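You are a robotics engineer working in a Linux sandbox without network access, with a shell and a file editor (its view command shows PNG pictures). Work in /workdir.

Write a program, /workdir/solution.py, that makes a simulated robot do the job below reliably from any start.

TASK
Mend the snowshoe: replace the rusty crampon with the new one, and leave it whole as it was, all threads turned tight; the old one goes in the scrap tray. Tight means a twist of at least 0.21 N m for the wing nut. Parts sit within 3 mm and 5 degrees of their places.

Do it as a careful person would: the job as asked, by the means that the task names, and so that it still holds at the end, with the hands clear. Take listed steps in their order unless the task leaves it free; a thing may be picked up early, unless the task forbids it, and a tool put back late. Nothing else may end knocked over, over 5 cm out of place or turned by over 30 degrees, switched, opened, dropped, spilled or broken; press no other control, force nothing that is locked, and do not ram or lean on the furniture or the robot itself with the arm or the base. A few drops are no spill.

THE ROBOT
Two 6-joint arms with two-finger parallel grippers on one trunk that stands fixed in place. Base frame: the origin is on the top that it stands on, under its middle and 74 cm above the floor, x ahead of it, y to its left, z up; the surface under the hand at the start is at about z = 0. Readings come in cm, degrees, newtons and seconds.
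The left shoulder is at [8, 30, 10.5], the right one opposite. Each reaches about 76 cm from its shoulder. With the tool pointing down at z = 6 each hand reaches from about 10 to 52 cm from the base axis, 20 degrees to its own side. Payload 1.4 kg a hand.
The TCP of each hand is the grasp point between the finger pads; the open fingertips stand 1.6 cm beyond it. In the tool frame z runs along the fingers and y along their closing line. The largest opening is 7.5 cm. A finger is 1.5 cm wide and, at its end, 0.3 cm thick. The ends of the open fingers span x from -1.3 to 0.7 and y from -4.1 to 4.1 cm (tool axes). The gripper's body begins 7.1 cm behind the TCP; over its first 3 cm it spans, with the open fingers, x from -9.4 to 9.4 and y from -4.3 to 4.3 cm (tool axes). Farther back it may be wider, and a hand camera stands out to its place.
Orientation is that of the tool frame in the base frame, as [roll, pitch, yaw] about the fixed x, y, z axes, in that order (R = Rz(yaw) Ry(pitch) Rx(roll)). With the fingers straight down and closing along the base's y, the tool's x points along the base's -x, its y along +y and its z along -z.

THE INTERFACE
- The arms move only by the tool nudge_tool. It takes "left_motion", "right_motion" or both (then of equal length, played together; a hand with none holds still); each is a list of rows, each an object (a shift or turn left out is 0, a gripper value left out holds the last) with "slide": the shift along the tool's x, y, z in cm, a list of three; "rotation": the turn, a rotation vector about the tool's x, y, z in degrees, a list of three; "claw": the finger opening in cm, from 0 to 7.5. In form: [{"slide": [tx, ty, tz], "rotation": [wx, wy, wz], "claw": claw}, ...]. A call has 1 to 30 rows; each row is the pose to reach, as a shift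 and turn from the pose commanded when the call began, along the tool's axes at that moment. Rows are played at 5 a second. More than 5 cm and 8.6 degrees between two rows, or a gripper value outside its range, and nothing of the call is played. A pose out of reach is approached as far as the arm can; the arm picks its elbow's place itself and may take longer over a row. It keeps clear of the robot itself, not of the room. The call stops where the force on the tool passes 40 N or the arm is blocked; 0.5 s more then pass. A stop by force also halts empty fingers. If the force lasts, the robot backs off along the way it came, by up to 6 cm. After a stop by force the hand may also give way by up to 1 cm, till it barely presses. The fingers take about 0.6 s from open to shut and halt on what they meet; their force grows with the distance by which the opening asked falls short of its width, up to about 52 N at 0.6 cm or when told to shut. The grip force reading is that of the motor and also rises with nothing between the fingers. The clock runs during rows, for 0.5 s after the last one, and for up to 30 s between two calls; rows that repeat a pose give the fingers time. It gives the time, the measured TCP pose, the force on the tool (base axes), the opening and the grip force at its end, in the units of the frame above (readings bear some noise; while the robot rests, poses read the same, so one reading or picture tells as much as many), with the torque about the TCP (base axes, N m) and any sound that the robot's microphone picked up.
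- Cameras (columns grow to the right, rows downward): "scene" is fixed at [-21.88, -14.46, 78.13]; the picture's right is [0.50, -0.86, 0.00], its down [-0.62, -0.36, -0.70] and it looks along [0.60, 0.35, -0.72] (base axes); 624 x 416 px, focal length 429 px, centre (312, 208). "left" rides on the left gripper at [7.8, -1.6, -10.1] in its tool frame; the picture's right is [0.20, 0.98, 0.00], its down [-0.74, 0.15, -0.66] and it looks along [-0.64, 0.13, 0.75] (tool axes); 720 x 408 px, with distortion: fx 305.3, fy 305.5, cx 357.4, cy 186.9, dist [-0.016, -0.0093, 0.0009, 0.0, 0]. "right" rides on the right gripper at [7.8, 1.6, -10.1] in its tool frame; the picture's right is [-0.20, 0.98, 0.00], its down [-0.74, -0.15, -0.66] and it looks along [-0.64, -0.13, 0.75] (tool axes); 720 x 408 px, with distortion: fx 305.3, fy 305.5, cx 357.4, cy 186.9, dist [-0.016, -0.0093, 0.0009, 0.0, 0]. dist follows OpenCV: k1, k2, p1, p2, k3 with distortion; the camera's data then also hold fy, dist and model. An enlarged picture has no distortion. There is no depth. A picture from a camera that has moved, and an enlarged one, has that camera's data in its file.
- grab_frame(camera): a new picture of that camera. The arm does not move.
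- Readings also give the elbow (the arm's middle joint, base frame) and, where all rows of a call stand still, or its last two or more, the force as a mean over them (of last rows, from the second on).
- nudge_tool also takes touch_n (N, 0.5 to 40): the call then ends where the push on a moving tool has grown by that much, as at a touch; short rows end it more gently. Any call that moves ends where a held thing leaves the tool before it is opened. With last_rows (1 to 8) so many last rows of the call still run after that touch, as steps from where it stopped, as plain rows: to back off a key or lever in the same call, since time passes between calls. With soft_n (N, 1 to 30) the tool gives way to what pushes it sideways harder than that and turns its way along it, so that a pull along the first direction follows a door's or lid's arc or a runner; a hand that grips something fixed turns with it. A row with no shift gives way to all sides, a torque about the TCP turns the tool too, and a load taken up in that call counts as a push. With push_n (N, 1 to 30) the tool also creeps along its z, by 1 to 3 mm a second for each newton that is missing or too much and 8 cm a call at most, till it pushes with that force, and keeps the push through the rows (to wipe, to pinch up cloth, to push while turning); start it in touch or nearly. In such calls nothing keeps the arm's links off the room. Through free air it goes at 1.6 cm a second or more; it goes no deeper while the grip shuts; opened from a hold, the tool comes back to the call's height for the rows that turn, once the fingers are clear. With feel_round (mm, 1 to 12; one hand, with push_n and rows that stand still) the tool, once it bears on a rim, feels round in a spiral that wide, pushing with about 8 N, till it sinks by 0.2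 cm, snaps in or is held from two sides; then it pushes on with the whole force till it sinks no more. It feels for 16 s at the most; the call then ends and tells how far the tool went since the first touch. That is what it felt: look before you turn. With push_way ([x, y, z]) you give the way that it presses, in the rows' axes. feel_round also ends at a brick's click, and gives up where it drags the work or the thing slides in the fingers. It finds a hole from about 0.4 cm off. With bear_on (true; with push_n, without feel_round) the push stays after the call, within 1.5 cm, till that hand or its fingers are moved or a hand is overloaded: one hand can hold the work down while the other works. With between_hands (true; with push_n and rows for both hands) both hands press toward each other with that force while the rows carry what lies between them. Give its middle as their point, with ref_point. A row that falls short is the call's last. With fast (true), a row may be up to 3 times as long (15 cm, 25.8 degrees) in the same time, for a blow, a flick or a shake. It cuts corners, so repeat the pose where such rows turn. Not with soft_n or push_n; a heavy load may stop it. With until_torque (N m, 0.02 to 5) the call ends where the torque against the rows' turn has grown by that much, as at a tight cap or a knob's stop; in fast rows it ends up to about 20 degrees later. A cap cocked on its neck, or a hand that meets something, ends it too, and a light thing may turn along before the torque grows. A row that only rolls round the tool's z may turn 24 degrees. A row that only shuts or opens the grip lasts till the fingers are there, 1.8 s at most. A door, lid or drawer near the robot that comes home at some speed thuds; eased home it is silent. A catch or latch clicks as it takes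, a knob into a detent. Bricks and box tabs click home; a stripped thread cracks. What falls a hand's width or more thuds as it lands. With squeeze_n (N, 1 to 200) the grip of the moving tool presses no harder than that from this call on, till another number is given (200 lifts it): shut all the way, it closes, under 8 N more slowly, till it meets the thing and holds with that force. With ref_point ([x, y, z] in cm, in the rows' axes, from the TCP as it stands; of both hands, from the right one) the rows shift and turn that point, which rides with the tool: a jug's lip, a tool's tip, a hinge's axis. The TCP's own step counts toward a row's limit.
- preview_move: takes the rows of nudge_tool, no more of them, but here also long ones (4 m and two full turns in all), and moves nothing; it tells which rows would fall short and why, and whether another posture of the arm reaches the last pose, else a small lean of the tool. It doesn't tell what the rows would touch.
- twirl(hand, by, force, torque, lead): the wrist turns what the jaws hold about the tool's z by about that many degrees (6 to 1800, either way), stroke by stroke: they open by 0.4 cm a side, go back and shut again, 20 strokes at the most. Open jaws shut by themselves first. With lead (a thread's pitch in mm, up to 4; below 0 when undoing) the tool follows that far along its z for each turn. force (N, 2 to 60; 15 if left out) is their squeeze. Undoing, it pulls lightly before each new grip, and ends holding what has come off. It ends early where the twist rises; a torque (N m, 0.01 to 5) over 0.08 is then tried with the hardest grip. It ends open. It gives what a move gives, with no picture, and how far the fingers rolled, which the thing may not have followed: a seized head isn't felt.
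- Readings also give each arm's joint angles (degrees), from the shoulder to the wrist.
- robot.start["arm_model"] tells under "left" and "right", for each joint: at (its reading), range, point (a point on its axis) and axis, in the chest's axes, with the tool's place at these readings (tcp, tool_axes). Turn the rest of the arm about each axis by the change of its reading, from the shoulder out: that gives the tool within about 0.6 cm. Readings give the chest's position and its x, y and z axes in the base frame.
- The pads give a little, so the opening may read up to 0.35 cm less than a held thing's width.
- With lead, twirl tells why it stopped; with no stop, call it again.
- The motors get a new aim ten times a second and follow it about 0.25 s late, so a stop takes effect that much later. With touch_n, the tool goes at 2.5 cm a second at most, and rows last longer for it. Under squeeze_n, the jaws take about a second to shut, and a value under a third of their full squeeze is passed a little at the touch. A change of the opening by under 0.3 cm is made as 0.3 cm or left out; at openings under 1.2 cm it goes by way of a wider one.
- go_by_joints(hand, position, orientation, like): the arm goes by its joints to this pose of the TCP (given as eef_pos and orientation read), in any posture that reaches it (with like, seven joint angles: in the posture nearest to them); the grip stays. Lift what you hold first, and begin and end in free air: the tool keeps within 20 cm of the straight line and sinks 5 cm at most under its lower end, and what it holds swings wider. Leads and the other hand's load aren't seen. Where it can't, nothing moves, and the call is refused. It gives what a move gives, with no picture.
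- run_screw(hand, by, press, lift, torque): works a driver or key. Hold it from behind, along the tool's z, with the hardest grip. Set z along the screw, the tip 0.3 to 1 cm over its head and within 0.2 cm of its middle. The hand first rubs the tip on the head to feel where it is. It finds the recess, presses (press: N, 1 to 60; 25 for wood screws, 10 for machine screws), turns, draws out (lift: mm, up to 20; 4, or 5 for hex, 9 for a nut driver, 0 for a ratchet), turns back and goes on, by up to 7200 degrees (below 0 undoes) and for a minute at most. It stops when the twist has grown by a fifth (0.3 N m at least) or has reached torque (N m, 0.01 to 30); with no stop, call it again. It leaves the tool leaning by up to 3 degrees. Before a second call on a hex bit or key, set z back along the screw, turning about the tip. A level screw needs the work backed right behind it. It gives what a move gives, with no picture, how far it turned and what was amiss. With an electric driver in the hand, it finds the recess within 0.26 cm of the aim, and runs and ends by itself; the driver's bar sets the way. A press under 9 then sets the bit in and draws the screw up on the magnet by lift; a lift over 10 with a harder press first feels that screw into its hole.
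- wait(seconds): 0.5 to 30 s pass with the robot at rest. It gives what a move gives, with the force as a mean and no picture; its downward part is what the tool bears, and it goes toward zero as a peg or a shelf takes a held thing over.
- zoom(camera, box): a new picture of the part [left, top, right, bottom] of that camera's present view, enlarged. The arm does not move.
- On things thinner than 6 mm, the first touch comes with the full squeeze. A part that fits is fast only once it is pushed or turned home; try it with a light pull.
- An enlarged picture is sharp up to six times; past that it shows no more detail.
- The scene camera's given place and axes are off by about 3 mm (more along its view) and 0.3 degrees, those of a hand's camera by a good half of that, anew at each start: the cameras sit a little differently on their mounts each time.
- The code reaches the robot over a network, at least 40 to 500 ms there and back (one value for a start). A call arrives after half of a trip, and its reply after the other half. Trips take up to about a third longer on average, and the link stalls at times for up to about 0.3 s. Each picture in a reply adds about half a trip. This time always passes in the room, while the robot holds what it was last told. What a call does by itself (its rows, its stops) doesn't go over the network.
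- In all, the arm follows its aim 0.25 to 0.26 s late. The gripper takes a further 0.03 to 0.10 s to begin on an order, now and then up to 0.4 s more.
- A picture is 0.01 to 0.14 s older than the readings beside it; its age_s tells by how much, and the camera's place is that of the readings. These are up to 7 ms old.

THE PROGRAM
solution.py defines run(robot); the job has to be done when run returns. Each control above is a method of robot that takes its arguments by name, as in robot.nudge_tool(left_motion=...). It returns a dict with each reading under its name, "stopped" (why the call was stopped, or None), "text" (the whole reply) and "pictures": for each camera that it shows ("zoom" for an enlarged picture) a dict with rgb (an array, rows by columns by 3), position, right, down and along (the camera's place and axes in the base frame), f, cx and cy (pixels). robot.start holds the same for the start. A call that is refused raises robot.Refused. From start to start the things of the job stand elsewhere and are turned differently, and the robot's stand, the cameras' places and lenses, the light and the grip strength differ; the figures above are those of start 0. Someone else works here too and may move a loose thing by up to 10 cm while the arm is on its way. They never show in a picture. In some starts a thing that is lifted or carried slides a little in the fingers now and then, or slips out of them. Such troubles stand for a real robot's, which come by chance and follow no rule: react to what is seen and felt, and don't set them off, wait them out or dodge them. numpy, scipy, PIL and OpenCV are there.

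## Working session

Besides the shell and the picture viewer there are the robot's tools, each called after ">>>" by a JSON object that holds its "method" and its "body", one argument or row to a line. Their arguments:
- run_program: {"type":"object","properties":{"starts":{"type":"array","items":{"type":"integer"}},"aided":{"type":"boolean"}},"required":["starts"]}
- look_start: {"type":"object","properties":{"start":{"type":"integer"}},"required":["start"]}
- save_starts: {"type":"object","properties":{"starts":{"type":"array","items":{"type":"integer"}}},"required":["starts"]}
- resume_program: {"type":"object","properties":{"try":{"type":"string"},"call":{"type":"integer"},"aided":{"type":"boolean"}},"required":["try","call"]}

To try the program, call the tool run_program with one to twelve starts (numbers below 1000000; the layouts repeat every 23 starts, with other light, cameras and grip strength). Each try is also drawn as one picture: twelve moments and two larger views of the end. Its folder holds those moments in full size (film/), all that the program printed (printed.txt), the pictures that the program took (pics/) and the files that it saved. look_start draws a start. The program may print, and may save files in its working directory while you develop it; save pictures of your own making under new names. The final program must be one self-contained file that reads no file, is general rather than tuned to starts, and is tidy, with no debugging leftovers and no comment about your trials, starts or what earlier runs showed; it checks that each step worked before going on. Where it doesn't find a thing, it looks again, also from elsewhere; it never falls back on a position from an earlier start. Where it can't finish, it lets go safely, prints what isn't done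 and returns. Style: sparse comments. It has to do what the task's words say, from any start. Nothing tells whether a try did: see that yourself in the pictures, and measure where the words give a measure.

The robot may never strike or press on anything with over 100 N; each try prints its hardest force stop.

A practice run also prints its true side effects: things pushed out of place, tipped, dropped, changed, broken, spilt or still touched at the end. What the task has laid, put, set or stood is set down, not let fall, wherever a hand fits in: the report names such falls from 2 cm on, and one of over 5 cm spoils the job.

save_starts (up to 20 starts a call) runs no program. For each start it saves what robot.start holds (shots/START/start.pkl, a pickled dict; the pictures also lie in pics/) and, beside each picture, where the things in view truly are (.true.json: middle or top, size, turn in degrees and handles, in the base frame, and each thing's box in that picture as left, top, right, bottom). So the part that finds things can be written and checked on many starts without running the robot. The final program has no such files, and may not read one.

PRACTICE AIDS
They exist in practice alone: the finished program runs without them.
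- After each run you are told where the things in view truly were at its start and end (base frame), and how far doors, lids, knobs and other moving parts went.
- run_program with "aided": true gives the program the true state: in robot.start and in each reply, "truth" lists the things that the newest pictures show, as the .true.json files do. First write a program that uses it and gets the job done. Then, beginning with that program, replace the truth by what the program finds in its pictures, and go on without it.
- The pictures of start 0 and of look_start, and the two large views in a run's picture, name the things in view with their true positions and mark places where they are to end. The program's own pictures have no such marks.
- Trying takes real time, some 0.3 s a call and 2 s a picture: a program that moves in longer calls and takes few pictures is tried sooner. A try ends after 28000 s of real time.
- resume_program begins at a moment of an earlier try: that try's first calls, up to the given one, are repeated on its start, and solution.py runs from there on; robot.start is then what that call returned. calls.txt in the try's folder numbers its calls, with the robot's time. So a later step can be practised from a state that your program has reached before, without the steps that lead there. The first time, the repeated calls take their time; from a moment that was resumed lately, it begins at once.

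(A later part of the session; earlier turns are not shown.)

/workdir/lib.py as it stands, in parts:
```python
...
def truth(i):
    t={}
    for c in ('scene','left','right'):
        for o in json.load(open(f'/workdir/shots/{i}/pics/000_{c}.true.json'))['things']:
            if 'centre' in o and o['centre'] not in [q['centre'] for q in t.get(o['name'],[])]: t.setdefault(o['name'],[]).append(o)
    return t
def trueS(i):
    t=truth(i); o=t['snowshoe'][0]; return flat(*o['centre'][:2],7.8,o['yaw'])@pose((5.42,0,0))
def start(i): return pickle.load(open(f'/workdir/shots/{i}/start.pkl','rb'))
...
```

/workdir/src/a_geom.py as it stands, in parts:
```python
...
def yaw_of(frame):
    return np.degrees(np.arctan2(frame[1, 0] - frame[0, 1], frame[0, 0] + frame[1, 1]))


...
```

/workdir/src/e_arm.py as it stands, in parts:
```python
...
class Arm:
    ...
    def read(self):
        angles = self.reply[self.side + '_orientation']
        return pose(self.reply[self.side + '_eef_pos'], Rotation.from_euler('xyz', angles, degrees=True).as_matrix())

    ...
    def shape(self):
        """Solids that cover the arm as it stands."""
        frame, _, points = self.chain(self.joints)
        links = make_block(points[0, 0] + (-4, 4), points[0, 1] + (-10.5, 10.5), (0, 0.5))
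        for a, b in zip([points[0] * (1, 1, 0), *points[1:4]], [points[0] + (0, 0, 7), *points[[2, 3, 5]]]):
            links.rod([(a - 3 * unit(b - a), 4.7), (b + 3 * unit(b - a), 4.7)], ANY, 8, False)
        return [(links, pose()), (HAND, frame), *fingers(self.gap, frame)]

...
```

```bash
cd /workdir && sed -n 1,260p src/g_job.py
```

```text
# ---------------------------------------------------------------- the job

NUT_SEAT = CRAMPON_THICK + BAR_THICK
NUT_PITCH = 0.1
NUT_FREE = 1.36
TIGHT = 0.3
KNOB_TOP = 2.55
CARRY_Z = 3.1
CLEAR_Z = 6.0
SWING = 110

Grip = namedtuple('Grip', 'width opening z headings')
CRAMPON_GRIP = Grip(5.4, 6.5, 0.33 + FINGERTIP, (0, 180))
BAR_GRIP = Grip(1.58, 3.4, 1.0 + FINGERTIP, (90, 270, 0, 180))
NUT_GRIP = Grip(3.0, 3.9, 1.32 + FINGERTIP, (90, 270))


class Lost(Unfinished):
    """A part is not where it was thought to be."""


class Part:
    """A loose thing. place is its pose in the room, or in the tool's frame while an arm holds it."""

    def __init__(self, name, body, size, grip=None):
        self.name, self.body, self.size, self.grip = name, body, np.array(size, float), grip
        self.place = self.arm = None

    def holds(self, pitches=(0,), shifts=(0,)):
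        """The poses of a hand that grips the part, in the part's frame."""
        return [hand_pose((shift, 0, self.grip.z), heading) @ nudge((0, 0, 0, 0, pitch, 0))
                for shift, pitch, heading in grid(shifts, pitches, self.grip.headings)]

    def underside(self, place):
        return apply(place, grid((-0.5, 0.5), (-0.5, 0.5), [0]) * self.size)

    def balls(self, place):
        radius = min(self.size[1:]) / 2 + 0.2
        points = grid(*[np.linspace(radius - half, half - radius, int(half / radius) + 1) if half > radius else [0]
                        for half in self.size[:2] / 2], [radius - 0.2])
        return np.c_[apply(place, points), np.full(len(points), radius)]


class Job:
    def __init__(self, robot):
        self.robot = robot
        self.left, self.right = Arm(robot, 'left'), Arm(robot, 'right')
        self.shoe = self.creep = None
        self.old = Part('rusty crampon', OLD, (10.8, 5.4, 2.1), CRAMPON_GRIP)
        self.new = Part('new crampon', NEW, (10.8, 5.4, 2.1), CRAMPON_GRIP)
        self.bar = Part('clamp bar', BAR, (9.2, 2.1, 2.25), BAR_GRIP)
        self.nuts = [Part('wing nut', NUT, (3.0, 1.73, 2.48), NUT_GRIP) for _ in STUDS]
        self.tray = Part('scrap tray', TRAY, (16, 12, 3.2))
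        self.leaflet = Part('leaflet', LEAFLET, (42, 19.3, 26.5))
        self.parts = [self.old, self.new, self.bar, *self.nuts, self.tray, self.leaflet]
        self.seated = []

    def on_shoe(self, x, y, z, yaw=0.0):
        return self.shoe @ flat(x, y, z, yaw)

    def height(self, frame):
        return frame[2, 3] - PLATE_Z

    def held(self, arm):
        return next((part for part in self.parts if part.arm is arm), None)

    def standing(self, without=()):
        return [(part.body, part.place) for part in self.parts
                if part.place is not None and not part.arm and part not in without]

    def shoe_parts(self, frame):
        return [] if frame is None else [(SHOE, frame)] + [(STUD, frame @ pose((x, 0, 0))) for x in STUDS]

    # -------- seeing

    def scenery(self, arm, view, without=(), shoe=True):
        """What may hide a thing from a hand's camera."""
        things = fingers(arm.gap, view.tool) + self.standing(without) + self.shoe_parts(self.shoe if shoe else None)
        return things + [(part.body, view.tool @ part.place) for part in self.parts
                         if part.arm is arm and part not in without]

    def register(self, arm, rough=False):
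        """Takes a picture and sets the arm's estimate right by the snowshoe in it."""
        view = arm.look()
        parts = self.shoe_parts(pose()) + [(part.body, inv(self.shoe) @ part.place) for part in self.seated]
        others = self.scenery(arm, view, self.seated, shoe=False)
        seen = None if rough else fit(view, parts, self.shoe, [0.3, 0.3, 0.3, 1, 1, 1], others, reaches=(12, 6, 3))
        if rough or seen.share < 0.7:
            pivot = pose(view.on_level(view.size / 2, PLATE_Z), view.frame[:3, :3])
            steps = grid(span(2.4, 0.15), span(2.4, 0.15), [0], [0], [0], span(3, 3))
            about = [(body, inv(pivot) @ self.shoe @ place) for body, place in parts]
            guess = catch(view, about, pivot, steps, 5, others) @ inv(pivot) @ self.shoe
            seen = fit(view, parts, guess, [1, 1, 1, 4, 4, 4], others, reaches=(18, 12, 8, 5, 3))
        view.registered = seen.share > 0.65
        if view.registered:
            arm.learn(view, self.shoe, seen)
        return view

    def see_standing(self, part, reach=0.3, angle=12):
        """Refines the pose of a part that stands level on the snowshoe."""
        view = self.register(self.left)
        others = self.scenery(self.left, view, [part])
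        steps = grid(span(reach, 0.1), span(reach, 0.1), [0], [0], [0], span(angle, 4))
        guess = catch(view, [(part.body, pose())], part.place, steps, 2.5, others)
        seen = fit(view, [(part.body, pose())], guess, [0.3, 0.3, 0.03, 0.3, 0.3, 8], others, reaches=(6, 4, 3))
        if seen.share < 0.6:
            raise Lost(f'the {part.name} is not where it was')
        part.place = levelled(seen.frame, part.place[2, 3])
        return seen.share

    def see_on_table(self, arm, part, box=CLOSE_BOX, reach=1.0):
        """Refines the pose of a part on the table, and the arm's estimate by that it lies level."""
        view = arm.look(box)
        others, alone = self.scenery(arm, view, [part]), [(part.body, pose())]
        steps = grid(span(reach, 0.2), span(reach, 0.2), [0], [0], [0], span(9, 3))
        guess = catch(view, alone, part.place, steps, 3.5, others, WOOD)
        slack = np.r_[1, 1, 0.25 + arm.doubt()[2], [0.4 + arm.doubt()[3:5].max()] * 2, 8]
        seen = fit(view, alone, guess, slack, others, WOOD, (12, 8, 5, 3))
        if part is self.new:
            other = fit(view, alone, seen.frame @ flat(0, 0, 0, 180), slack, others, WOOD, (8, 5, 3))
            view.shares = seen.share, other.share
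            seen = max(seen, other, key=lambda found: found.share)
        if seen.share < 0.6:
            raise Lost(f'the {part.name} is not where it was')
        z, from_tool = part.place[2, 3], inv(view.tool) @ seen.frame
        free = np.diag([30.0, 30, 0, 0, 0, 30]) ** 2
        arm.learn(view, levelled(seen.frame, z), seen._replace(spread=seen.spread + free))
        part.place = levelled(arm.tool @ from_tool, z)
        return view

    def see_on_stud(self, view, nut, x, low=-0.15, high=0.15):
        """Measures how high a nut sits on its stud and how it is turned."""
        others, alone = self.scenery(self.left, view, [nut]), [(NUT, pose())]
        place = view.tool @ nut.place if nut.arm else nut.place
        guess = self.on_shoe(x, 0, self.height(place), yaw_of(inv(self.shoe) @ place))
        steps = grid([0], [0], np.arange(low, high + 0.01, 0.05), [0], [0], span(24, 3))
        guess = catch(view, alone, guess, steps, 2, others)
        return fit(view, alone, guess, [0.03, 0.03, 0.3, 0.5, 0.5, 10], others, reaches=(6, 4, 3))

    def see_in_hand(self, view, part):
        """Refines how a part sits in the fingers."""
        others, about = self.scenery(part.arm, view, [part]), [(part.body, part.place)]
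        seen = fit(view, about, view.tool, [0.1, 0.05, 0.06, 0.7, 2, 1], others, reaches=(6, 4, 3))
        if seen.share < 0.7:
            steps = grid(span(0.6, 0.1), [0], span(0.6, 0.1), [0], span(15, 3), [0])
            guess = catch(view, about, view.tool, steps, 2.5, others)
            wider = fit(view, about, guess, [0.3, 0.05, 0.3, 1, 5, 2], others, reaches=(8, 5, 3, 3))
            seen = max(seen, wider, key=lambda found: found.share)
        if seen.share > 0.5:
            part.place = inv(view.tool) @ seen.frame @ part.place
        return seen.share

    # -------- moving

    def obstacles(self, arm, without=()):
        """A function that tells the room around sets of balls."""
        things = self.shoe_parts(self.shoe) + self.standing(without) + [(MAST, pose())]
        things += [(CRADLE, self.shoe)] * (self.shoe is not None)
        things += [(BASE, flat(*each.points[0, :2], 0)) for each in (self.left, self.right)]
        other = self.right if arm is self.left else self.left
        others = other.balls(other.joints, finger_balls(other.gap))

        def room(balls):
            apart = np.linalg.norm(balls[..., None, :3] - others[:, :3], axis=-1) - balls[..., None, 3] - others[:, 3]
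            above = (balls[..., 2] - balls[..., 3]).min(-1) + 2.5
            return np.min([clearance(balls, things), apart.min((-2, -1)), above], axis=0)
        return room

    def room(self, arm, hand, *touched):
        """The room around an arm with its hand at a pose, far below 0 if that is out of reach.

        The fingers count only if the things that they may touch are named.
        """
        joints = arm.posture(hand)
        extra = [finger_balls(touched[0].grip.opening)] if touched else []
        return -99 if joints is None else self.obstacles(arm, touched)(arm.balls(joints, *extra))

    def travel(self, arm, target, claw=None):
        """Goes through free air to a pose, leaning as much as the reach needs."""
        goal, part = arm.posture(arm.leaned(target)), self.held(arm)
        if goal is None:
            raise Unfinished(f'a place is out of reach of the {arm.side} arm')
        extra = [finger_balls(max(arm.gap, claw or 0))] + ([part.balls(part.place)] if part else [])
        path, room = arm.route(goal, self.obstacles(arm), extra)
        if room < -1:
            raise Unfinished(f'the {arm.side} arm has no clear way')
        bias = difference(arm.read, arm.chain(arm.joints)[0])
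        commands = [shifted(arm.chain(joints)[0], bias) for joints in path[1:]] or [arm.command]
        stopped = arm.send(commands, claw, fast=True)
        self.check_hold(arm)
        if stopped:
            raise Unfinished(f'the {arm.side} arm was stopped on its way: {stopped}')

    def rest(self, arm):
        outward = 1 if arm is self.left else -1
        place = apply(flat(*arm.points[0, :2], 0, 45 * outward), (24, 0, 15))
        self.travel(arm, hand_pose(place, -15 * outward))

    def lift(self, arm, rise, claw=None, wobble=0.0):
        if rise > 0:
            poses = [arm.leaned(step) for step in line(arm.goal, raised(arm.goal, rise), 0.25 if wobble else 1)]
            arm.play(wobbled(poses, wobble), claw)
            self.check_hold(arm)

    def check_hold(self, arm):
        part = self.held(arm)
        if part and arm.gap < part.grip.width - 0.7:
            part.place, part.arm = arm.tool @ part.place, None
            raise Lost(f'the {part.name} left the fingers')

    def shut(self, arm, part):
        arm.grip(0, squeeze_n=60)
        for _ in range(2):
            if arm.reply[arm.side + '_gripper_force'] < 15:
                arm.grip(0)
        if abs(arm.gap - part.grip.width + 0.12) > 0.3:
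            arm.grip(part.grip.opening)
            raise Lost(f'the fingers missed the {part.name}')
        held = inv(arm.tool) @ part.place
        held[1, 3] = 0
        part.place, part.arm = held, arm
        if part in self.seated:
            self.seated.remove(part)

    def release(self, part, place):
        arm, part.place, part.arm = part.arm, place, None
        arm.grip(part.grip.width + 0.9)

    def lower_onto(self, arm, part, hold):
        hand = part.place @ hold
        arm.play(wobbled(line(arm.goal, hand, 0.25) + [hand] * 6, 1.5))
        self.shut(arm, part)

    # -------- on the snowshoe

    def shoe_holds(self, arm, holds, *places):
        """Those of the holds with which an arm can handle a part at these places on the snowshoe."""
        return [hold for hold in holds if all(self.room(arm, raised(place @ hold, rise)) > 1
                                              for place in places for rise in (0, 2.5))]

    def take_from_shoe(self, part, hold):
        """Grips a part that lies on the snowshoe and lifts it clear."""
        arm = self.left
        rise = part.size[2] + FINGERTIP + 0.6 - part.grip.z
        hover = max(rise, KNOB_TOP + FINGERTIP + 0.4 - self.height(part.place @ hold))
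        self.travel(arm, raised(part.place @ hold, hover + 0.5), part.grip.opening)
        for height in (hover, rise):
            arm.settle(raised(part.place @ hold, height), within=0.2)
            self.see_standing(part)
        self.lower_onto(arm, part, hold)
        self.see_in_hand(self.register(arm), part)
        self.lift(arm, CARRY_Z - self.height(arm.tool @ part.place), wobble=1.0)

    def line_up(self, part, target, within):
        """Brings a held part to a pose over the snowshoe, by sight."""
        arm = part.arm
        for _ in range(4):
            arm.settle(target @ inv(part.place), within=max(within, 0.07))
```

```bash
cd /workdir && sed -n 260,510p src/g_job.py
```

```text
            arm.settle(target @ inv(part.place), within=max(within, 0.07))
            self.check_hold(arm)
            view = self.register(arm)
            self.see_in_hand(view, part)
            miss = difference(view.tool @ part.place, target)
            if norm(miss[:2]) + np.radians(abs(miss[5])) * part.size[0] / 3 < within and norm(miss[3:5]) < 1.5:
                break

    def carry_over(self, part, target):
        arm = part.arm
        if distance(arm.tool, target) > 25 or self.height(arm.tool) < 0:
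            self.travel(arm, levelled(target, PLATE_Z + CARRY_Z + 2) @ inv(part.place))
            if not self.register(arm, arm is self.right).registered:
                raise Lost('the snowshoe is not where it was')
        self.travel(arm, levelled(target, PLATE_Z + CARRY_Z + 0.2) @ inv(part.place))

    def park(self, part, spot):
        """Sets a held part down on the deck."""
        arm = part.arm
        self.carry_over(part, spot)
        self.line_up(part, raised(spot, 1.6), 0.3)
        down = raised(spot, -0.1) @ inv(part.place)
        arm.play(wobbled(line(arm.goal, down, 0.25) + [down] * 4, 1.0))
        self.check_hold(arm)
        self.release(part, levelled(arm.tool @ part.place, spot[2, 3]))
        self.lift(arm, KNOB_TOP + FINGERTIP + 0.8 - self.height(arm.tool))
        self.see_standing(part)

    def thread_on(self, part, seat):
        """Lowers a held part over the studs down to its seat, and lets go."""
        arm = part.arm
        above = levelled(seat, PLATE_Z + STUD_TOP + 0.3)
        self.carry_over(part, seat)
        for _ in range(6):
            self.line_up(part, above, 0.06)
            entered = raised(above, -0.3 - min(0.7, STUD_TOP - self.height(seat))) @ inv(part.place)
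            arm.play(wobbled(line(arm.goal, entered, 0.07) + [entered] * 6, 1.0, fade=False) + [entered])
            self.check_hold(arm)
            view = self.register(arm)
            self.see_in_hand(view, part)
            now = view.tool @ part.place
            if self.height(now) < STUD_TOP - 0.35 and tilt_of(now) < 4:
                break
            self.lift(arm, 1.2)
        else:
            raise Unfinished(f'the {part.name} does not go over the studs')
        home = raised(seat, -0.12) @ inv(part.place)
        arm.play(wobbled(line(arm.goal, home, 0.12) + [home] * 8, 1.0))
        self.release(part, seat)
        self.lift(arm, max(KNOB_TOP, self.height(seat) + part.size[2]) + FINGERTIP + 0.5 - self.height(arm.tool))

    def check_seat(self, arm, part, seat):
        view = self.register(arm)
        seen = fit(view, [(part.body, pose())], seat, [0.3, 0.3, 0.3, 3, 3, 3], self.scenery(arm, view, [part]))
        miss = difference(seen.frame, seat)
        if seen.share < 0.6 or norm(miss[:3]) > 0.22 or norm(miss[3:]) > 3:
            raise Lost(f'the {part.name} does not lie in its seat')
        part.place = levelled(seen.frame, seat[2, 3])
        self.seated.append(part)
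        return seen.share, miss

    # -------- on the table

    def takers(self, part, place, options, least=1.5):
        """Those options of arm and hold that have room at a place on the table, roomy and plain ones first."""
        rated = []
        for arm, hold in options:
            room = self.room(arm, place @ hold, part)
            if room > least and self.room(arm, arm.leaned(raised(place @ hold, 5), 9), part) > least:
                rated.append((abs(hold[0, 3]) / 5 - tilt_of(hold) / 20 - min(room, 2.2) + (arm is self.right), arm, hold))
        return [option[1:] for option in sorted(rated, key=lambda option: option[0])]

    def take_from_table(self, arm, part, hold):
        """Grips a part on the table and lifts it. Returns False if it proves to lie the other way round."""
        yaw = yaw_of(part.place)
        self.travel(arm, raised(part.place @ hold, 7), part.grip.opening)
        self.see_on_table(arm, part, WIDE_BOX, 3.0)
        for height in (3.5, 2.2):
            if abs(wrap(yaw_of(part.place) - yaw)) > 90:
                return False
            arm.settle(raised(part.place @ hold, height), within=0.2)
            self.see_on_table(arm, part)
        self.lower_onto(arm, part, hold)
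        self.see_in_hand(arm.look(), part)
        self.lift(arm, 3)
        return True

    def set_down(self, part, hand, floor):
        """Lowers a held part with the hand toward a pose until it lies on the floor given, and lets go."""
        arm = part.arm
        low = floor - part.underside(hand @ part.place)[:, 2].min()
        arm.settle(raised(hand, low + 3.5), within=0.3)
        self.check_hold(arm)
        down = raised(hand, floor - (hand @ part.place)[2, 3] - 0.3)
        down = raised(down, max(0, low - 1.5 - down[2, 3] + hand[2, 3]))
        arm.play(wobbled(line(arm.goal, down, 0.3) + [down] * 4, 1.0))
        arm.command = arm.read
        self.release(part, levelled(arm.tool @ part.place, floor))
        self.lift(arm, 5)

    def relay(self, part, mounters):
        """Lays a part where one of the mounters can take it."""
        options = [(arm, hold) for arm in (self.left, self.right) for hold in part.holds(span(24, 12), span(2.5, 2.5))]
        takers = self.takers(part, part.place, options, 0.4)
        spots = [flat(x, y, 0, yaw) for x, y, yaw in grid(range(8, 35, 2), range(-22, 25, 2), range(0, 360, 20))]
        rooms = self.obstacles(self.left, [part])(np.array([part.balls(raised(spot, 2.5)) for spot in spots]))
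        costs = {k: distance(spot, part.place) + abs(wrap(yaw_of(spot) - yaw_of(part.place))) / 15 - 4 * min(rooms[k], 5)
                 for k, spot in enumerate(spots) if rooms[k] > 2}
        slips = grid((-0.7, 0.7), (-0.7, 0.7), [0], [0], [0], (-5, 5))
        for arm, hold in takers[:6]:
            for spot in (spots[k] for k in sorted(costs, key=costs.get)):
                if (all(self.takers(part, spot @ nudge(slip), mounters) for slip in slips)
                        and self.takers(part, spot, [(arm, hold)])):
                    if self.take_from_table(arm, part, hold):
                        self.travel(arm, raised(spot, 4) @ inv(part.place))
                        self.see_in_hand(arm.look(), part)
                        self.set_down(part, spot @ inv(part.place), 0)
                        self.see_on_table(arm, part, WIDE_BOX)
                    self.rest(arm)
                    return
        raise Unfinished(f'the {part.name} is out of reach')

    def fetch(self, part, seat):
        """Takes a part from the table with an arm and a hold that suit its seat."""
        mounters = [(arm, hold) for arm, pitches in ((self.left, [0]), (self.right, span(12, 12)))
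                    for hold in self.shoe_holds(arm, part.holds(pitches), seat)]
        for _ in range(5):
            takers = self.takers(part, part.place, mounters)
            if not takers:
                self.relay(part, mounters)
            elif self.take_from_table(takers[0][0], part, takers[0][1]):
                return
            else:
                self.rest(takers[0][0])
        raise Unfinished(f'the {part.name} cannot be taken')

    def over_tray(self, part):
        """The hand's pose that lays a held part in the tray with the least lean and enough room."""
        arm, options = part.arm, []
        for x, side, yaw, rise in grid(span(1.5, 1.5), (0, 180), span(24, 12), (0, 1, 2)):
            hand = arm.leaned(self.tray.place @ flat(x, 0, TRAY_FLOOR + rise, side + yaw) @ inv(part.place))
            if np.abs(part.underside(inv(self.tray.place) @ hand @ part.place)[:, 0]).max() < 7:
                drop = rise + np.ptp(part.underside(hand @ part.place)[:, 2]) / 2
                room = min(self.room(arm, hand), self.room(arm, hand, part, self.tray),
                           self.room(arm, arm.leaned(raised(hand, 6))))
                options.append((drop + 2 * max(2 - room, 0) + abs(yaw) / 30 + abs(x) / 5, rise, hand))
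        cost, rise, hand = min(options, key=lambda option: option[0])
        if cost > 12:
            raise Unfinished('the scrap tray is out of reach')
        return hand, TRAY_FLOOR + rise

    def scrap(self, part):
        """Lays a held part in the tray."""
        arm = part.arm
        for height, reach in ((8, 3.0), (6, 1.0)):
            self.travel(arm, raised(self.over_tray(part)[0], height))
            self.see_in_hand(self.see_on_table(arm, self.tray, WIDE_BOX, reach), part)
        self.set_down(part, *self.over_tray(part))

    # -------- wing nuts

    def stroke_start(self, nut, way):
        """The hand's pose on the wings from which it can turn the farthest, and how far that is."""
        ahead = self.left.bearing(nut.place)
        start = (way * (yaw_of(nut.place) + 90 - ahead) + SWING) % 180 - SWING
        return hand_pose(nut.place[:3, 3] + (0, 0, nut.grip.z), ahead + way * start), SWING - 10 - start

    def over_nut(self, nut, x, way):
        """Swings the open fingers round to a nut's wings and measures the nut."""
        arm = self.left
        for attempt in range(3):
            hand, _ = self.stroke_start(nut, way)
            hover = raised(hand, max(KNOB_TOP + FINGERTIP + 0.6 - self.height(hand), 0))
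            if distance(arm.tool, hover) > 2.5:
                self.travel(arm, raised(hover, CLEAR_Z - self.height(hover)), 5.0)
            start = raised(arm.goal, max(hover[2, 3] - arm.goal[2, 3], 0))
            angle = wrap(heading_of(hover) - arm.bearing(hover)) - wrap(heading_of(start) - arm.bearing(hover))
            swing = [shifted(hover, (0, 0, 0, 0, 0, -a)) for a in np.linspace(angle, 0, int(abs(angle) / 20) + 2)]
            arm.play([start] + swing, [nut.grip.opening] + [5.0] * len(swing), fast=True)
            before = arm.tool
            seen = self.see_on_stud(self.register(arm), nut, x, -0.15 - 0.3 * attempt, 0.15 + 0.3 * attempt)
            if self.creep is not None:
                self.creep = np.clip(self.creep + 0.6 * difference(arm.tool, before)[:2], -0.4, 0.4)
            if seen.share > 0.6:
                nut.place = self.on_shoe(x, 0, self.height(seen.frame), yaw_of(inv(self.shoe) @ seen.frame))
                if abs(difference(self.stroke_start(nut, way)[0], arm.tool)[5]) < 25:
                    return
        raise Lost('a wing nut is not seen on its stud')

    def grip_nut(self, nut, x, way):
        """Takes a nut by its wings. Returns how far the hand can turn it."""
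        arm = self.left
        self.over_nut(nut, x, way)
        hand, angle = self.stroke_start(nut, way)
        if norm(difference(arm.tool, hand)[:2]) > 0.25:
            arm.settle(pose((*hand[:2, 3], arm.goal[2, 3]), hand[:3, :3]), within=0.15)
        arm.play([pose((*hand[:2, 3], arm.goal[2, 3]), hand[:3, :3]), raised(hand, 0.1)], nut.grip.opening)
        self.shut(arm, nut)
        return angle

    def twist(self, x, angle, step, press=0.0, **options):
        """Turns the hand about a stud, leaning against the creep that earlier strokes gave the snowshoe."""
        arm, axis = self.left, self.on_shoe(x, 0, 0)
        start = inv(axis) @ arm.tool
        self.creep = np.zeros(2) if self.creep is None else self.creep
        return arm.play([shifted(axis @ flat(0, 0, a / 360 * NUT_PITCH - press, a) @ start, self.creep * abs(a) / 180)
                         for a in np.linspace(0, angle, int(np.ceil(abs(angle) / step)) + 1)[1:]], **options)

    def leave_nut(self, nut, x, height):
        self.release(nut, self.on_shoe(x, 0, height, yaw_of(inv(self.shoe) @ self.left.tool @ nut.place)))

    def unscrew(self, nut, x):
        """Turns a nut off its stud and lifts it clear."""
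        arm, self.creep = self.left, None
        for _ in range(30):
            angle = self.grip_nut(nut, x, 1)
            height = self.height(arm.tool @ nut.place) + angle / 360 * NUT_PITCH
            self.twist(x, angle, 15, fast=True)
            if height > NUT_FREE - 0.07:
                low = arm.goal
                arm.go(raised(low, 0.8), step=0.3)
                seen = self.see_on_stud(self.register(arm), nut, x, -0.4, 0.2)
                if seen.share > 0.5 and self.height(seen.frame) > NUT_FREE + 0.2:
                    self.lift(arm, CARRY_Z - self.height(seen.frame), wobble=1.0)
                    return
                arm.go(low, step=0.4)
            self.leave_nut(nut, x, min(height, NUT_FREE))
        raise Unfinished('a wing nut does not come off')

    def tighten(self, nut, x):
        """Turns a nut down its stud until it twice in a row resists with the full twist."""
        arm, stops, self.creep = self.left, 0, None
        for _ in range(30):
            angle = self.grip_nut(nut, x, -1)
            height, before = self.height(arm.tool @ nut.place), arm.joints[5]
            stopped = self.twist(x, -angle, 7.5, 0.25 * (height > NUT_FREE - 0.15), until_torque=TIGHT)
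            turned = abs(arm.joints[5] - before)
            height = max(height - turned / 360 * NUT_PITCH, NUT_SEAT)
            self.leave_nut(nut, x, height)
            stops = stops + 1 if stopped and height < NUT_SEAT + 0.3 else 0
            if stops >= 2 and turned < 20:
                self.lift(arm, CLEAR_Z - self.height(arm.tool))
                return
        raise Unfinished('a wing nut does not turn tight')
```

```bash
cd /workdir && cat dbg.py e13.py t10.py lib.py big.py t9.py
```

```text
import pickle, time, functools
np.set_printoptions(precision=2,suppress=True,linewidth=190)
LOG=open('log.txt','w',buffering=1)
def log(*a): print(*a,file=LOG)
def short(a):
    r=a.reply; h=a.side
    return f"t={r.get('clock')} F={r[h+'_contact_force']} T={r[h+'_ft_torque']} gap={r[h+'_finger_gap']} g={r[h+'_gripper_force']} roll={r[h+'_joint angles'][6]}"
def extra(r):
    return [l for l in r['text'].split('\n') if not l.startswith(('left_','right_','chest','clock','stops so far','left joints','right joints','stopped in'))]
def p6(T): return np.r_[T[:3,3],turn_vector(T)]
def true_shoe(robot):
    o=[t for t in robot.start['truth'] if t['name']=='snowshoe'][0]
    return flat(*o['centre'][:2],7.8,o['yaw'])@pose((5.42,0,0))
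CALLS=[0]; DEPTH=[0]; VIEWS=[]
def watch(J):
    def out(*a): log(f'{CALLS[0]:4d}'+' '*DEPTH[0],*a)
    def rel(T): return T if J.shoe is None else inv(J.shoe)@T
    def wrapm(obj,name,after=None,quiet=False):
        f=getattr(obj,name)
        def g(*a,**k):
            if not quiet: out(name,*[x.name for x in a if isinstance(x,Part)],*[x.side for x in a if isinstance(x,Arm) and x.side=='right'],*[round(x,2) for x in a if isinstance(x,(int,float))])
            DEPTH[0]+=1
            try: r=f(*a,**k)
            except Unfinished as e:
                out('!!',name,repr(e)); raise
            finally: DEPTH[0]-=1
            if after: after(r,*a,**k)
            return r
        setattr(obj,name,g)
    class Counter:
        def __init__(s,r): s.r=r
        def __getattr__(s,n):
            f=getattr(s.r,n)
            if n in('start','Refused'): return f
            def g(**k): CALLS[0]+=1; return f(**k)
            return g
    J.robot=Counter(J.robot)
    for A in (J.left,J.right):
        A.robot=J.robot
        def sent(r,c,*a,A=A,**k):
            T=rel(A.tool); out('.',A.side[0],len(c),'at',T[:3,3],round(heading_of(T)),'lag',difference(A.tool,A.goal),short(A),r or '',extra(A.reply) or '')
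        wrapm(A,'send',sent,True)
        def learn(v,known,seen,f=A.learn,A=A):
            d=difference(known@inv(seen.frame)@v.tool,v.tool); f(v,known,seen); out('learn',round(seen.share,2),d,'left',difference(A.tool,v.tool)[:3])
        A.learn=learn
        def look(*a,f=A.look,A=A,**k):
            v=f(*a,**k); VIEWS.append((CALLS[0],A.side,v)); return v
        A.look=look
        wrapm(A,'route',lambda r,*a:out('route',len(r[0]),round(r[1],1)),True)
    def keep(v,arm):
        pickle.dump(dict(call=CALLS[0],index=len(VIEWS)-1,frame=v.frame,tool=v.tool,gap=arm.gap,shoe=J.shoe,parts=[(p.name,p.place,p.arm and p.arm.side) for p in J.parts]),STATES); STATES.flush()
    STATES=open('states.pkl','wb')
    wrapm(J,'register',lambda v,arm,*a,**k:(v.registered or out('!! not registered'),keep(v,arm)),True)
    wrapm(J,'see_standing',lambda r,p,*a,**k:out('standing',round(r,2),p6(rel(p.place))),True)
    wrapm(J,'see_on_table',lambda r,arm,p,*a,**k:(out('on table',p.name,p6(p.place),getattr(r,'shares','')),keep(VIEWS[-1][2],arm)),True)
    wrapm(J,'see_on_stud',lambda r,*a,**k:out('on stud',round(r.share,2),p6(rel(r.frame))),True)
    wrapm(J,'check_seat',lambda r,*a,**k:out('seat',r),True)
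    wrapm(J,'see_in_hand',lambda r,v,p,**k:(out('in hand',round(r,2),p6(p.place@hand_pose((0,0,p.grip.z),round(heading_of(inv(p.place))/90)*90)),'->',p6(rel(v.tool@p.place))),keep(v,p.arm)),True)
    for n in dir(Job):
        if n in 'travel rest shut release lift take_from_shoe take_from_table line_up park thread_on unscrew tighten twist scrap relay fetch find recover set_down survey'.split(): wrapm(J,n)
def truly(robot,name):
    o=[t for t in robot.start['truth'] if t['name']==name and t['yaw']!=45]
    return flat(*o[0]['centre'][:2],0,o[0]['yaw']) if o else None
def run(robot):
    J=Job(robot); L=J.left; S=J.shoe=true_shoe(robot); watch(J)
    J.tray.place,J.new.place,J.leaflet.place=(truly(robot,n) for n in ('scrap tray','crampon','leaflet'))
    old,new,bar,nuts=J.old,J.new,J.bar,J.nuts
    old.place,bar.place=S,J.on_shoe(0,0,.3)
    for n,x in zip(nuts,STUDS): n.place=J.on_shoe(x,0,NUT_SEAT)
    J.seated=[old,bar]
    try:
        J.right.go(shifted(J.right.goal,(-9,-9,0))); J.rest(J.right)
        J.lift(L,2)
        az=L.bearing(S)
        for h in (0,70,-70):
            J.travel(L,hand_pose(apply(S,(0,0,7)),az+h),5); J.register(h==0)
        for nut,x,y in zip(nuts,STUDS,(-2.9,2.9)):
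            J.unscrew(nut,x)
            spot=J.on_shoe(-9.3,y,DECK_Z)
            J.park(nut,flat(*spot[:3,3],L.bearing(spot)-75-heading_of(inv(nut.place))))
        spot=J.on_shoe(-19.5,0,DECK_Z)
        J.take_from_shoe(bar,J.shoe_holds(bar,bar.place,spot)[0]); J.park(bar,spot)
        J.take_from_shoe(old,J.shoe_holds(old,S)[0]); J.scrap(old)
        J.fetch(new,S); J.thread_on(new,S); J.check_seat(new,S)
        seat=J.on_shoe(0,0,.3)
        J.take_from_shoe(bar,J.shoe_holds(bar,bar.place,seat)[0]); J.thread_on(bar,seat); J.check_seat(bar,seat)
        for nut,x in zip(nuts,STUDS[::-1]):
            hold=min(nut.holds(),key=lambda h:abs(wrap(heading_of(nut.place@h)-L.bearing(nut.place)+20)))
            J.take_from_shoe(nut,hold)
            seat=J.on_shoe(x,0,NUT_FREE)
            J.thread_on(nut,flat(*seat[:3,3],L.bearing(seat)-75-heading_of(inv(nut.place))))
            J.tighten(nut,x)
        J.rest(L)
    except Unfinished as e:
        print('UNFINISHED',e); robot.grab_frame(camera='scene')
from lib import *
import inspect
class R: pass
class Stop(Exception): pass
def H(hs): return [(a.side[0],round(heading_of(h)),round(180-tilt_of(h)),float(h[0,3])) for a,h in hs]
for i in range(23):
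    r=R(); r.start=start(i); J=Job(r); t=truth(i); S=J.shoe=trueS(i)
    def P(n): o=[o for o in t[n] if o['yaw']!=45][0]; return flat(*o['centre'][:2],0,o['yaw'])
    J.tray.place,J.new.place,J.leaflet.place=P('scrap tray'),P('crampon'),P('leaflet')
    for A in (J.left,J.right):
        o=1 if A is J.left else -1
        Hh=hand_pose(apply(flat(*A.points[0,:2],0,45*o),(24,0,15)),-15*o); q=A.posture(Hh); assert q is not None
        A.reply=dict(A.reply); A.reply[A.side+'_joint angles']=list(np.insert(q,2,0))
    def tk(arm,part,hold):
        l=inspect.stack()[1].frame.f_locals; spot=l.get('spot')
        raise Stop(H([(arm,hold)]),float(round(J.room(arm,part.place@hold,part),1)),*(() if spot is None else (spot[:2,3].tolist(),round(yaw_of(spot)),H(J.takers(part,spot,l['mounters'])))))
    J.take_from_table=tk; t0=time.time()
    try: J.fetch(J.new,S)
    except Exception as e: print(i,J.new.place[:2,3],round(yaw_of(J.new.place)),e,round(time.time()-t0,1),[len(J.shoe_holds(J.left,p.holds(),*pl)) for p,pl in ((J.old,[S]),(J.bar,[J.on_shoe(0,0,.3),J.on_shoe(-19.5,0,DECK_Z)]))])
import glob
exec(''.join(open(f).read() for f in sorted(glob.glob('/workdir/src/*.py')) if not f.endswith('z_run.py')))
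import json,pickle,time
from dev import load,save
np.set_printoptions(precision=2,suppress=True,linewidth=170)
def toolpose(r,h='left'):
    return pose(r[h+'_eef_pos'],Rotation.from_euler('xyz',r[h+'_orientation'],degrees=True).as_matrix())
def truth(i):
    t={}
    for c in ('scene','left','right'):
        for o in json.load(open(f'/workdir/shots/{i}/pics/000_{c}.true.json'))['things']:
            if 'centre' in o and o['centre'] not in [q['centre'] for q in t.get(o['name'],[])]: t.setdefault(o['name'],[]).append(o)
    return t
def trueS(i):
    t=truth(i); o=t['snowshoe'][0]; return flat(*o['centre'][:2],7.8,o['yaw'])@pose((5.42,0,0))
def start(i): return pickle.load(open(f'/workdir/shots/{i}/start.pkl','rb'))
def overlay(view,things,others=(),k=1,ground=ANY,im=None,col=None):
    o=Outline(view,things,others,ground)
    if im is None: im=cv2.resize(view.rgb,None,fx=k,fy=k,interpolation=cv2.INTER_CUBIC)
    for p,kn,al in zip(o.pixels,o.known,o.alike):
        q=(p+0.5)*k-0.5
        cv2.circle(im,(int(q[0]*16),int(q[1]*16)),14,col or ((0,255,0) if kn else (255,0,255) if al else (0,255,255)),-1,cv2.LINE_AA,4)
    return im
def states(run):
    f=open(f'/workdir/runs/{run}/states.pkl','rb'); out={}
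    while True:
        try: s=pickle.load(f); out[s['call']]=s
        except EOFError: return out
def getview(run,call,st=None):
    from PIL import Image
    fs=sorted(glob.glob(f'/workdir/runs/{run}/pics/*_zoom.json'),key=lambda f:int(f.split('/')[-1].split('_')[0]))
    ss=states(run); f=fs[ss[call].get('index',sorted(ss).index(call))]
    j=json.load(open(f))
    j['rgb']=np.array(Image.open(f[:-4]+'png').convert('RGB'))
    v=View(j); v.given=v.frame
    if st is not None: v.frame,v.tool=st['frame'],st['tool']
    return v
BODY={'rusty crampon':OLD,'new crampon':NEW,'clamp bar':BAR,'wing nut':NUT,'scrap tray':TRAY,'leaflet':LEAFLET}
def things_of(st):
    S=st['shoe']
    return [(SHOE,S)]+[(STUD,S@pose((x,0,0))) for x in STUDS]+[(BODY[n],st['tool']@p if a else p) for n,p,a in st['parts'] if p is not None]
def show(run,*calls,k=1,cols=2,out='/workdir/v/a.png',plain=False):
    ss=states(run); ims=[]
    for c in calls:
        st=ss.get(c); v=getview(run,c,st)
        ims.append(overlay(v,things_of(st),fingers(st['gap'],st['tool']),k) if st and not plain else cv2.resize(v.rgb,None,fx=k,fy=k))
    save(out,*ims,cols=cols)
import sys,re,numpy as np
for run in sys.argv[1:]:
    L=open(f'/workdir/runs/{run}/log.txt').read().split('\n'); step=''
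    for i,l in enumerate(L):
        if re.match(r'\s*\d+ [a-z]',l) and 'learn' not in l: step=l.strip()
        m=re.search(r'learn ([\d.]+) \[([^\]]*)\]',l)
        if m:
            d=np.array(m.group(2).split(),float)
            if np.linalg.norm(d[:3])>0.35 or float(m.group(1))<0.75: print(run,step[:34],'|',l[:75])
        if '!!' in l: print(run,l[:100])
from lib import *
import sys
class R: pass
for i in range(23):
    r=R(); r.start=s=start(i); v=View(s['pictures']['scene']); t=truth(i); S=trueS(i)
    arms=[Arm(r,h) for h in ('left','right')]
    things=[(MAST,pose())]+arms[0].shape()+arms[1].shape()
    def P(n): o=[o for o in t[n] if o['yaw']!=45][0]; return flat(*o['centre'][:2],0,o['yaw'])
    out=f'{i:2d}'
    for name,pat,z,T,per in (('shoe',SHOE_PATTERN,7.8,S,360),('leaf',LEAFLET_PATTERN,0,P('leaflet'),360),('tray',TRAY_PATTERN,0,P('scrap tray'),180),('new',NEW_PATTERN,0,P('crampon'),180)):
        t0=time.time()
        f=spots(v,pat,z,things+([(SHOE,S)] if name!='shoe' else [])+([(LEAFLET,P('leaflet'))] if name=='new' else []))
        e=[(round(sc,2),round(distance(F,T),1),round(wrap(yaw_of(F)-yaw_of(T),per))) for F,sc in f]
        out+=f' | {name} {e[0]} {e[1][0]}'+('' if e[0][1]<3 else ' BAD'+str([k for k in range(4) if e[k][1]<3]))
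        if i==0: print(name,time.time()-t0)
    print(out)
```

View /workdir/start0/pics/000_scene.png

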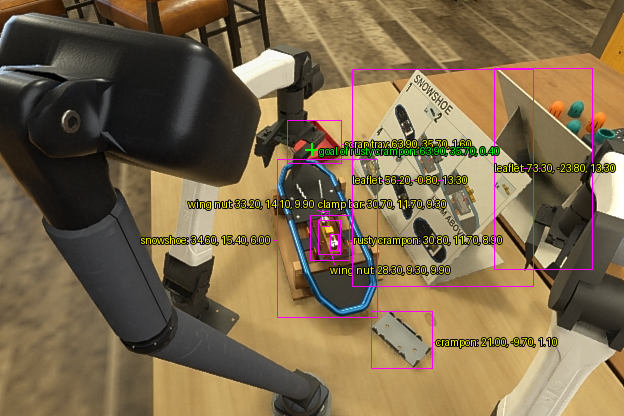

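```bash
cd /workdir && ls runs | tail -12 && ls runs/017_start2/pics | head -5 && python3 -c "
import json,glob
from PIL import Image
for f in sorted(glob.glob('runs/017_start2/pics/*zoom.json'))[:1]: print(open(f).read(), Image.open(f[:-4]+'png').size)
from lib import *
for i in range(23):
    s=start(i)['pictures']['scene']; t=truth(i); S=trueS(i)
    def P(n): o=[o for o in t[n] if o['yaw']!=45][0]; return np.r_[o['centre'][:2],o['yaw']].round().astype(int).tolist()
    print(i,np.round(s['position']).astype(int).tolist(),round(s['f']),s['rgb'].shape[:2],'shoe',np.r_[S[:2,3],yaw_of(S)].round().astype(int).tolist(),'leaf',P('leaflet'),'tray',P('scrap tray'),'new',P('crampon'),[k for k in t if k not in('leaflet','scrap tray','crampon','snowshoe')])
"; cat dev.py
```

```text
015_start5
016_start0
017_start0
017_start10
017_start15
017_start19
017_start2
017_start20
017_start22
017_start7
018_start1
019_start1
000_left.json
000_left.png
000_right.json
000_right.png
000_scene.json
{"position": [26.07, 13.41, 24.99], "right": [0.4084, 0.9127, -0.0149], "down": [0.6613, -0.2846, 0.6941], "along": [0.6293, -0.2933, -0.7197], "f": 465.3, "cx": 355.6, "cy": 295.8, "age_s": 0.041} (720, 411)
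0 [-22, -14, 78] 429 (416, 624) shoe [31, 12, -135] leaf [56, -1, -131] tray [64, 36, -122] new [21, -10, -108] ['clamp bar', 'wing nut', 'rusty crampon']
1 [1, -48, 89] 450 (416, 624) shoe [34, 20, -90] leaf [57, 27, -80] tray [22, 61, -112] new [30, -4, -19] ['clamp bar', 'wing nut', 'rusty crampon']
2 [0, 32, 112] 519 (416, 624) shoe [34, 10, -90] leaf [62, 26, -92] tray [35, 53, -109] new [42, -18, 178] ['clamp bar', 'wing nut', 'rusty crampon']
3 [-78, 149, 68] 572 (416, 624) shoe [34, 20, -90] leaf [60, 30, -84] tray [35, 60, -69] new [39, -15, 159] ['clamp bar', 'wing nut', 'rusty crampon']
4 [-3, 100, 58] 510 (416, 624) shoe [34, 10, -90] leaf [57, 26, -94] tray [35, 50, -120] new [27, -27, -63] ['clamp bar', 'wing nut', 'rusty crampon']
5 [-11, 16, 151] 572 (416, 624) shoe [34, 20, -90] leaf [59, 31, -80] tray [30, 63, -106] new [28, -9, -45] ['clamp bar', 'wing nut', 'rusty crampon']
6 [-26, -2, 100] 517 (416, 624) shoe [24, 5, -135] leaf [45, -18, -128] tray [56, 32, -148] new [16, -16, 55] ['clamp bar', 'wing nut', 'rusty crampon']
7 [-52, 28, 108] 572 (416, 624) shoe [31, 12, -135] leaf [55, 1, -147] tray [61, 43, -169] new [21, -14, 168] ['clamp bar', 'wing nut', 'rusty crampon', 'long tube']
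8 [-36, 14, 79] 507 (416, 624) shoe [27, 15, -135] leaf [59, 5, -136] tray [48, 50, -151] new [15, -4, -157] ['clamp bar', 'wing nut', 'rusty crampon', 'long tube']
9 [50, 95, 75] 443 (416, 624) shoe [31, 12, -135] leaf [47, -9, -141] tray [51, 48, -103] new [12, -11, 155] ['clamp bar', 'wing nut', 'rusty crampon', 'long tube']
10 [7, 46, 136] 572 (416, 624) shoe [24, 5, -135] leaf [50, -7, -137] tray [59, 28, -142] new [9, -13, 131] ['clamp bar', 'wing nut', 'rusty crampon', 'long tube']
11 [-9, -59, 71] 492 (416, 624) shoe [34, 10, -90] leaf [56, 28, -85] tray [29, 51, -71] new [33, -22, -15] ['clamp bar', 'wing nut', 'rusty crampon']
12 [73, 148, 109] 572 (416, 624) shoe [27, 8, -135] leaf [58, 1, -130] tray [60, 35, -140] new [9, -14, 84] ['clamp bar', 'wing nut', 'rusty crampon', 'long tube']
13 [-20, -24, 78] 436 (416, 624) shoe [31, 19, -135] leaf [47, -3, -121] tray [59, 46, -123] new [15, 0, 72] ['clamp bar', 'wing nut', 'rusty crampon', 'long tube']
14 [-59, -37, 102] 572 (416, 624) shoe [34, 10, -90] leaf [59, 7, -103] tray [27, 50, -97] new [39, -18, 106] ['clamp bar', 'wing nut', 'rusty crampon']
15 [-67, 5, 90] 572 (416, 624) shoe [31, 12, -135] leaf [56, -1, -149] tray [62, 40, -125] new [9, -5, -127] ['clamp bar', 'wing nut', 'rusty crampon']
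16 [-32, 98, 48] 568 (416, 624) shoe [34, 20, -90] leaf [62, 25, -91] tray [36, 63, -119] new [33, -8, 141] ['clamp bar', 'wing nut', 'rusty crampon']
17 [-28, 11, 87] 474 (416, 624) shoe [31, 12, -135] leaf [54, -6, -139] tray [56, 45, -109] new [12, -9, -112] ['clamp bar', 'wing nut', 'rusty crampon']
18 [2, -38, 95] 572 (416, 624) shoe [34, 10, -90] leaf [57, 12, -83] tray [32, 49, -84] new [38, -18, 39] ['clamp bar', 'wing nut', 'rusty crampon']
19 [-62, -55, 45] 572 (416, 624) shoe [31, 19, -135] leaf [44, -4, -125] tray [62, 44, -165] new [15, 4, -167] ['clamp bar', 'wing nut', 'rusty crampon', 'long tube']
20 [-62, 12, 105] 572 (416, 624) shoe [24, 5, -135] leaf [51, -5, -146] tray [44, 38, -141] new [23, -22, 127] ['clamp bar', 'wing nut', 'rusty crampon', 'long tube']
21 [-60, -43, 109] 572 (416, 624) shoe [34, 20, -90] leaf [56, 20, -100] tray [30, 63, -113] new [22, -12, 31] ['clamp bar', 'wing nut', 'rusty crampon']
22 [4, 26, 113] 562 (416, 624) shoe [34, 10, -90] leaf [59, 27, -88] tray [30, 52, -108] new [31, -14, -19] ['clamp bar', 'wing nut', 'rusty crampon']
import numpy as np, json, cv2, pickle, glob
from PIL import Image
from base import Rz,Rv,vR
def load(path):
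    p=json.load(open(path.replace('.png','.json')))
    for k in ('position','right','down','along'): p[k]=np.array(p[k])
    p['rgb']=np.array(Image.open(path).convert('RGB'))
    return p
def rectify(p,org,ex,ey,xr,yr,s=60,grid=1):
    xs=np.arange(xr[0],xr[1],1/s); ys=np.arange(yr[1],yr[0],-1/s)
    X,Y=np.meshgrid(xs,ys)
    P=np.array(org)+X[...,None]*ex+Y[...,None]*ey-p['position']
    z=P@p['along']
    u=p['cx']+p['f']*(P@p['right'])/z; v=p['cy']+p['f']*(P@p['down'])/z
    im=cv2.remap(p['rgb'],u.astype('f4'),v.astype('f4'),cv2.INTER_CUBIC)
    ov=im.copy()
    for x in np.arange(np.ceil(xr[0]/grid)*grid,xr[1],grid):
        c=int(round((x-xr[0])*s)); cv2.line(ov,(c,0),(c,im.shape[0]),(0,255,255),1); cv2.putText(im,f'{x:g}',(c+2,12),0,0.4,(255,255,255)); cv2.putText(ov,f'{x:g}',(c+2,12),0,0.4,(255,255,255))
    for y in np.arange(np.ceil(yr[0]/grid)*grid,yr[1],grid):
        c=int(round((yr[1]-y)*s)); cv2.line(ov,(0,c),(im.shape[1],c),(0,255,255),1); cv2.putText(im,f'{y:g}',(2,c-2),0,0.4,(255,255,255)); cv2.putText(ov,f'{y:g}',(2,c-2),0,0.4,(255,255,255))
    return cv2.addWeighted(im,.7,ov,.3,0)
def save(name,*ims,cols=1):
    h=max(i.shape[0] for i in ims); w=max(i.shape[1] for i in ims)
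    rows=(len(ims)+cols-1)//cols
    M=np.zeros((h*rows,w*cols,3),np.uint8)
    for j,i in enumerate(ims): M[h*(j//cols):h*(j//cols)+i.shape[0],w*(j%cols):w*(j%cols)+i.shape[1]]=i
    Image.fromarray(M).save(name)
```

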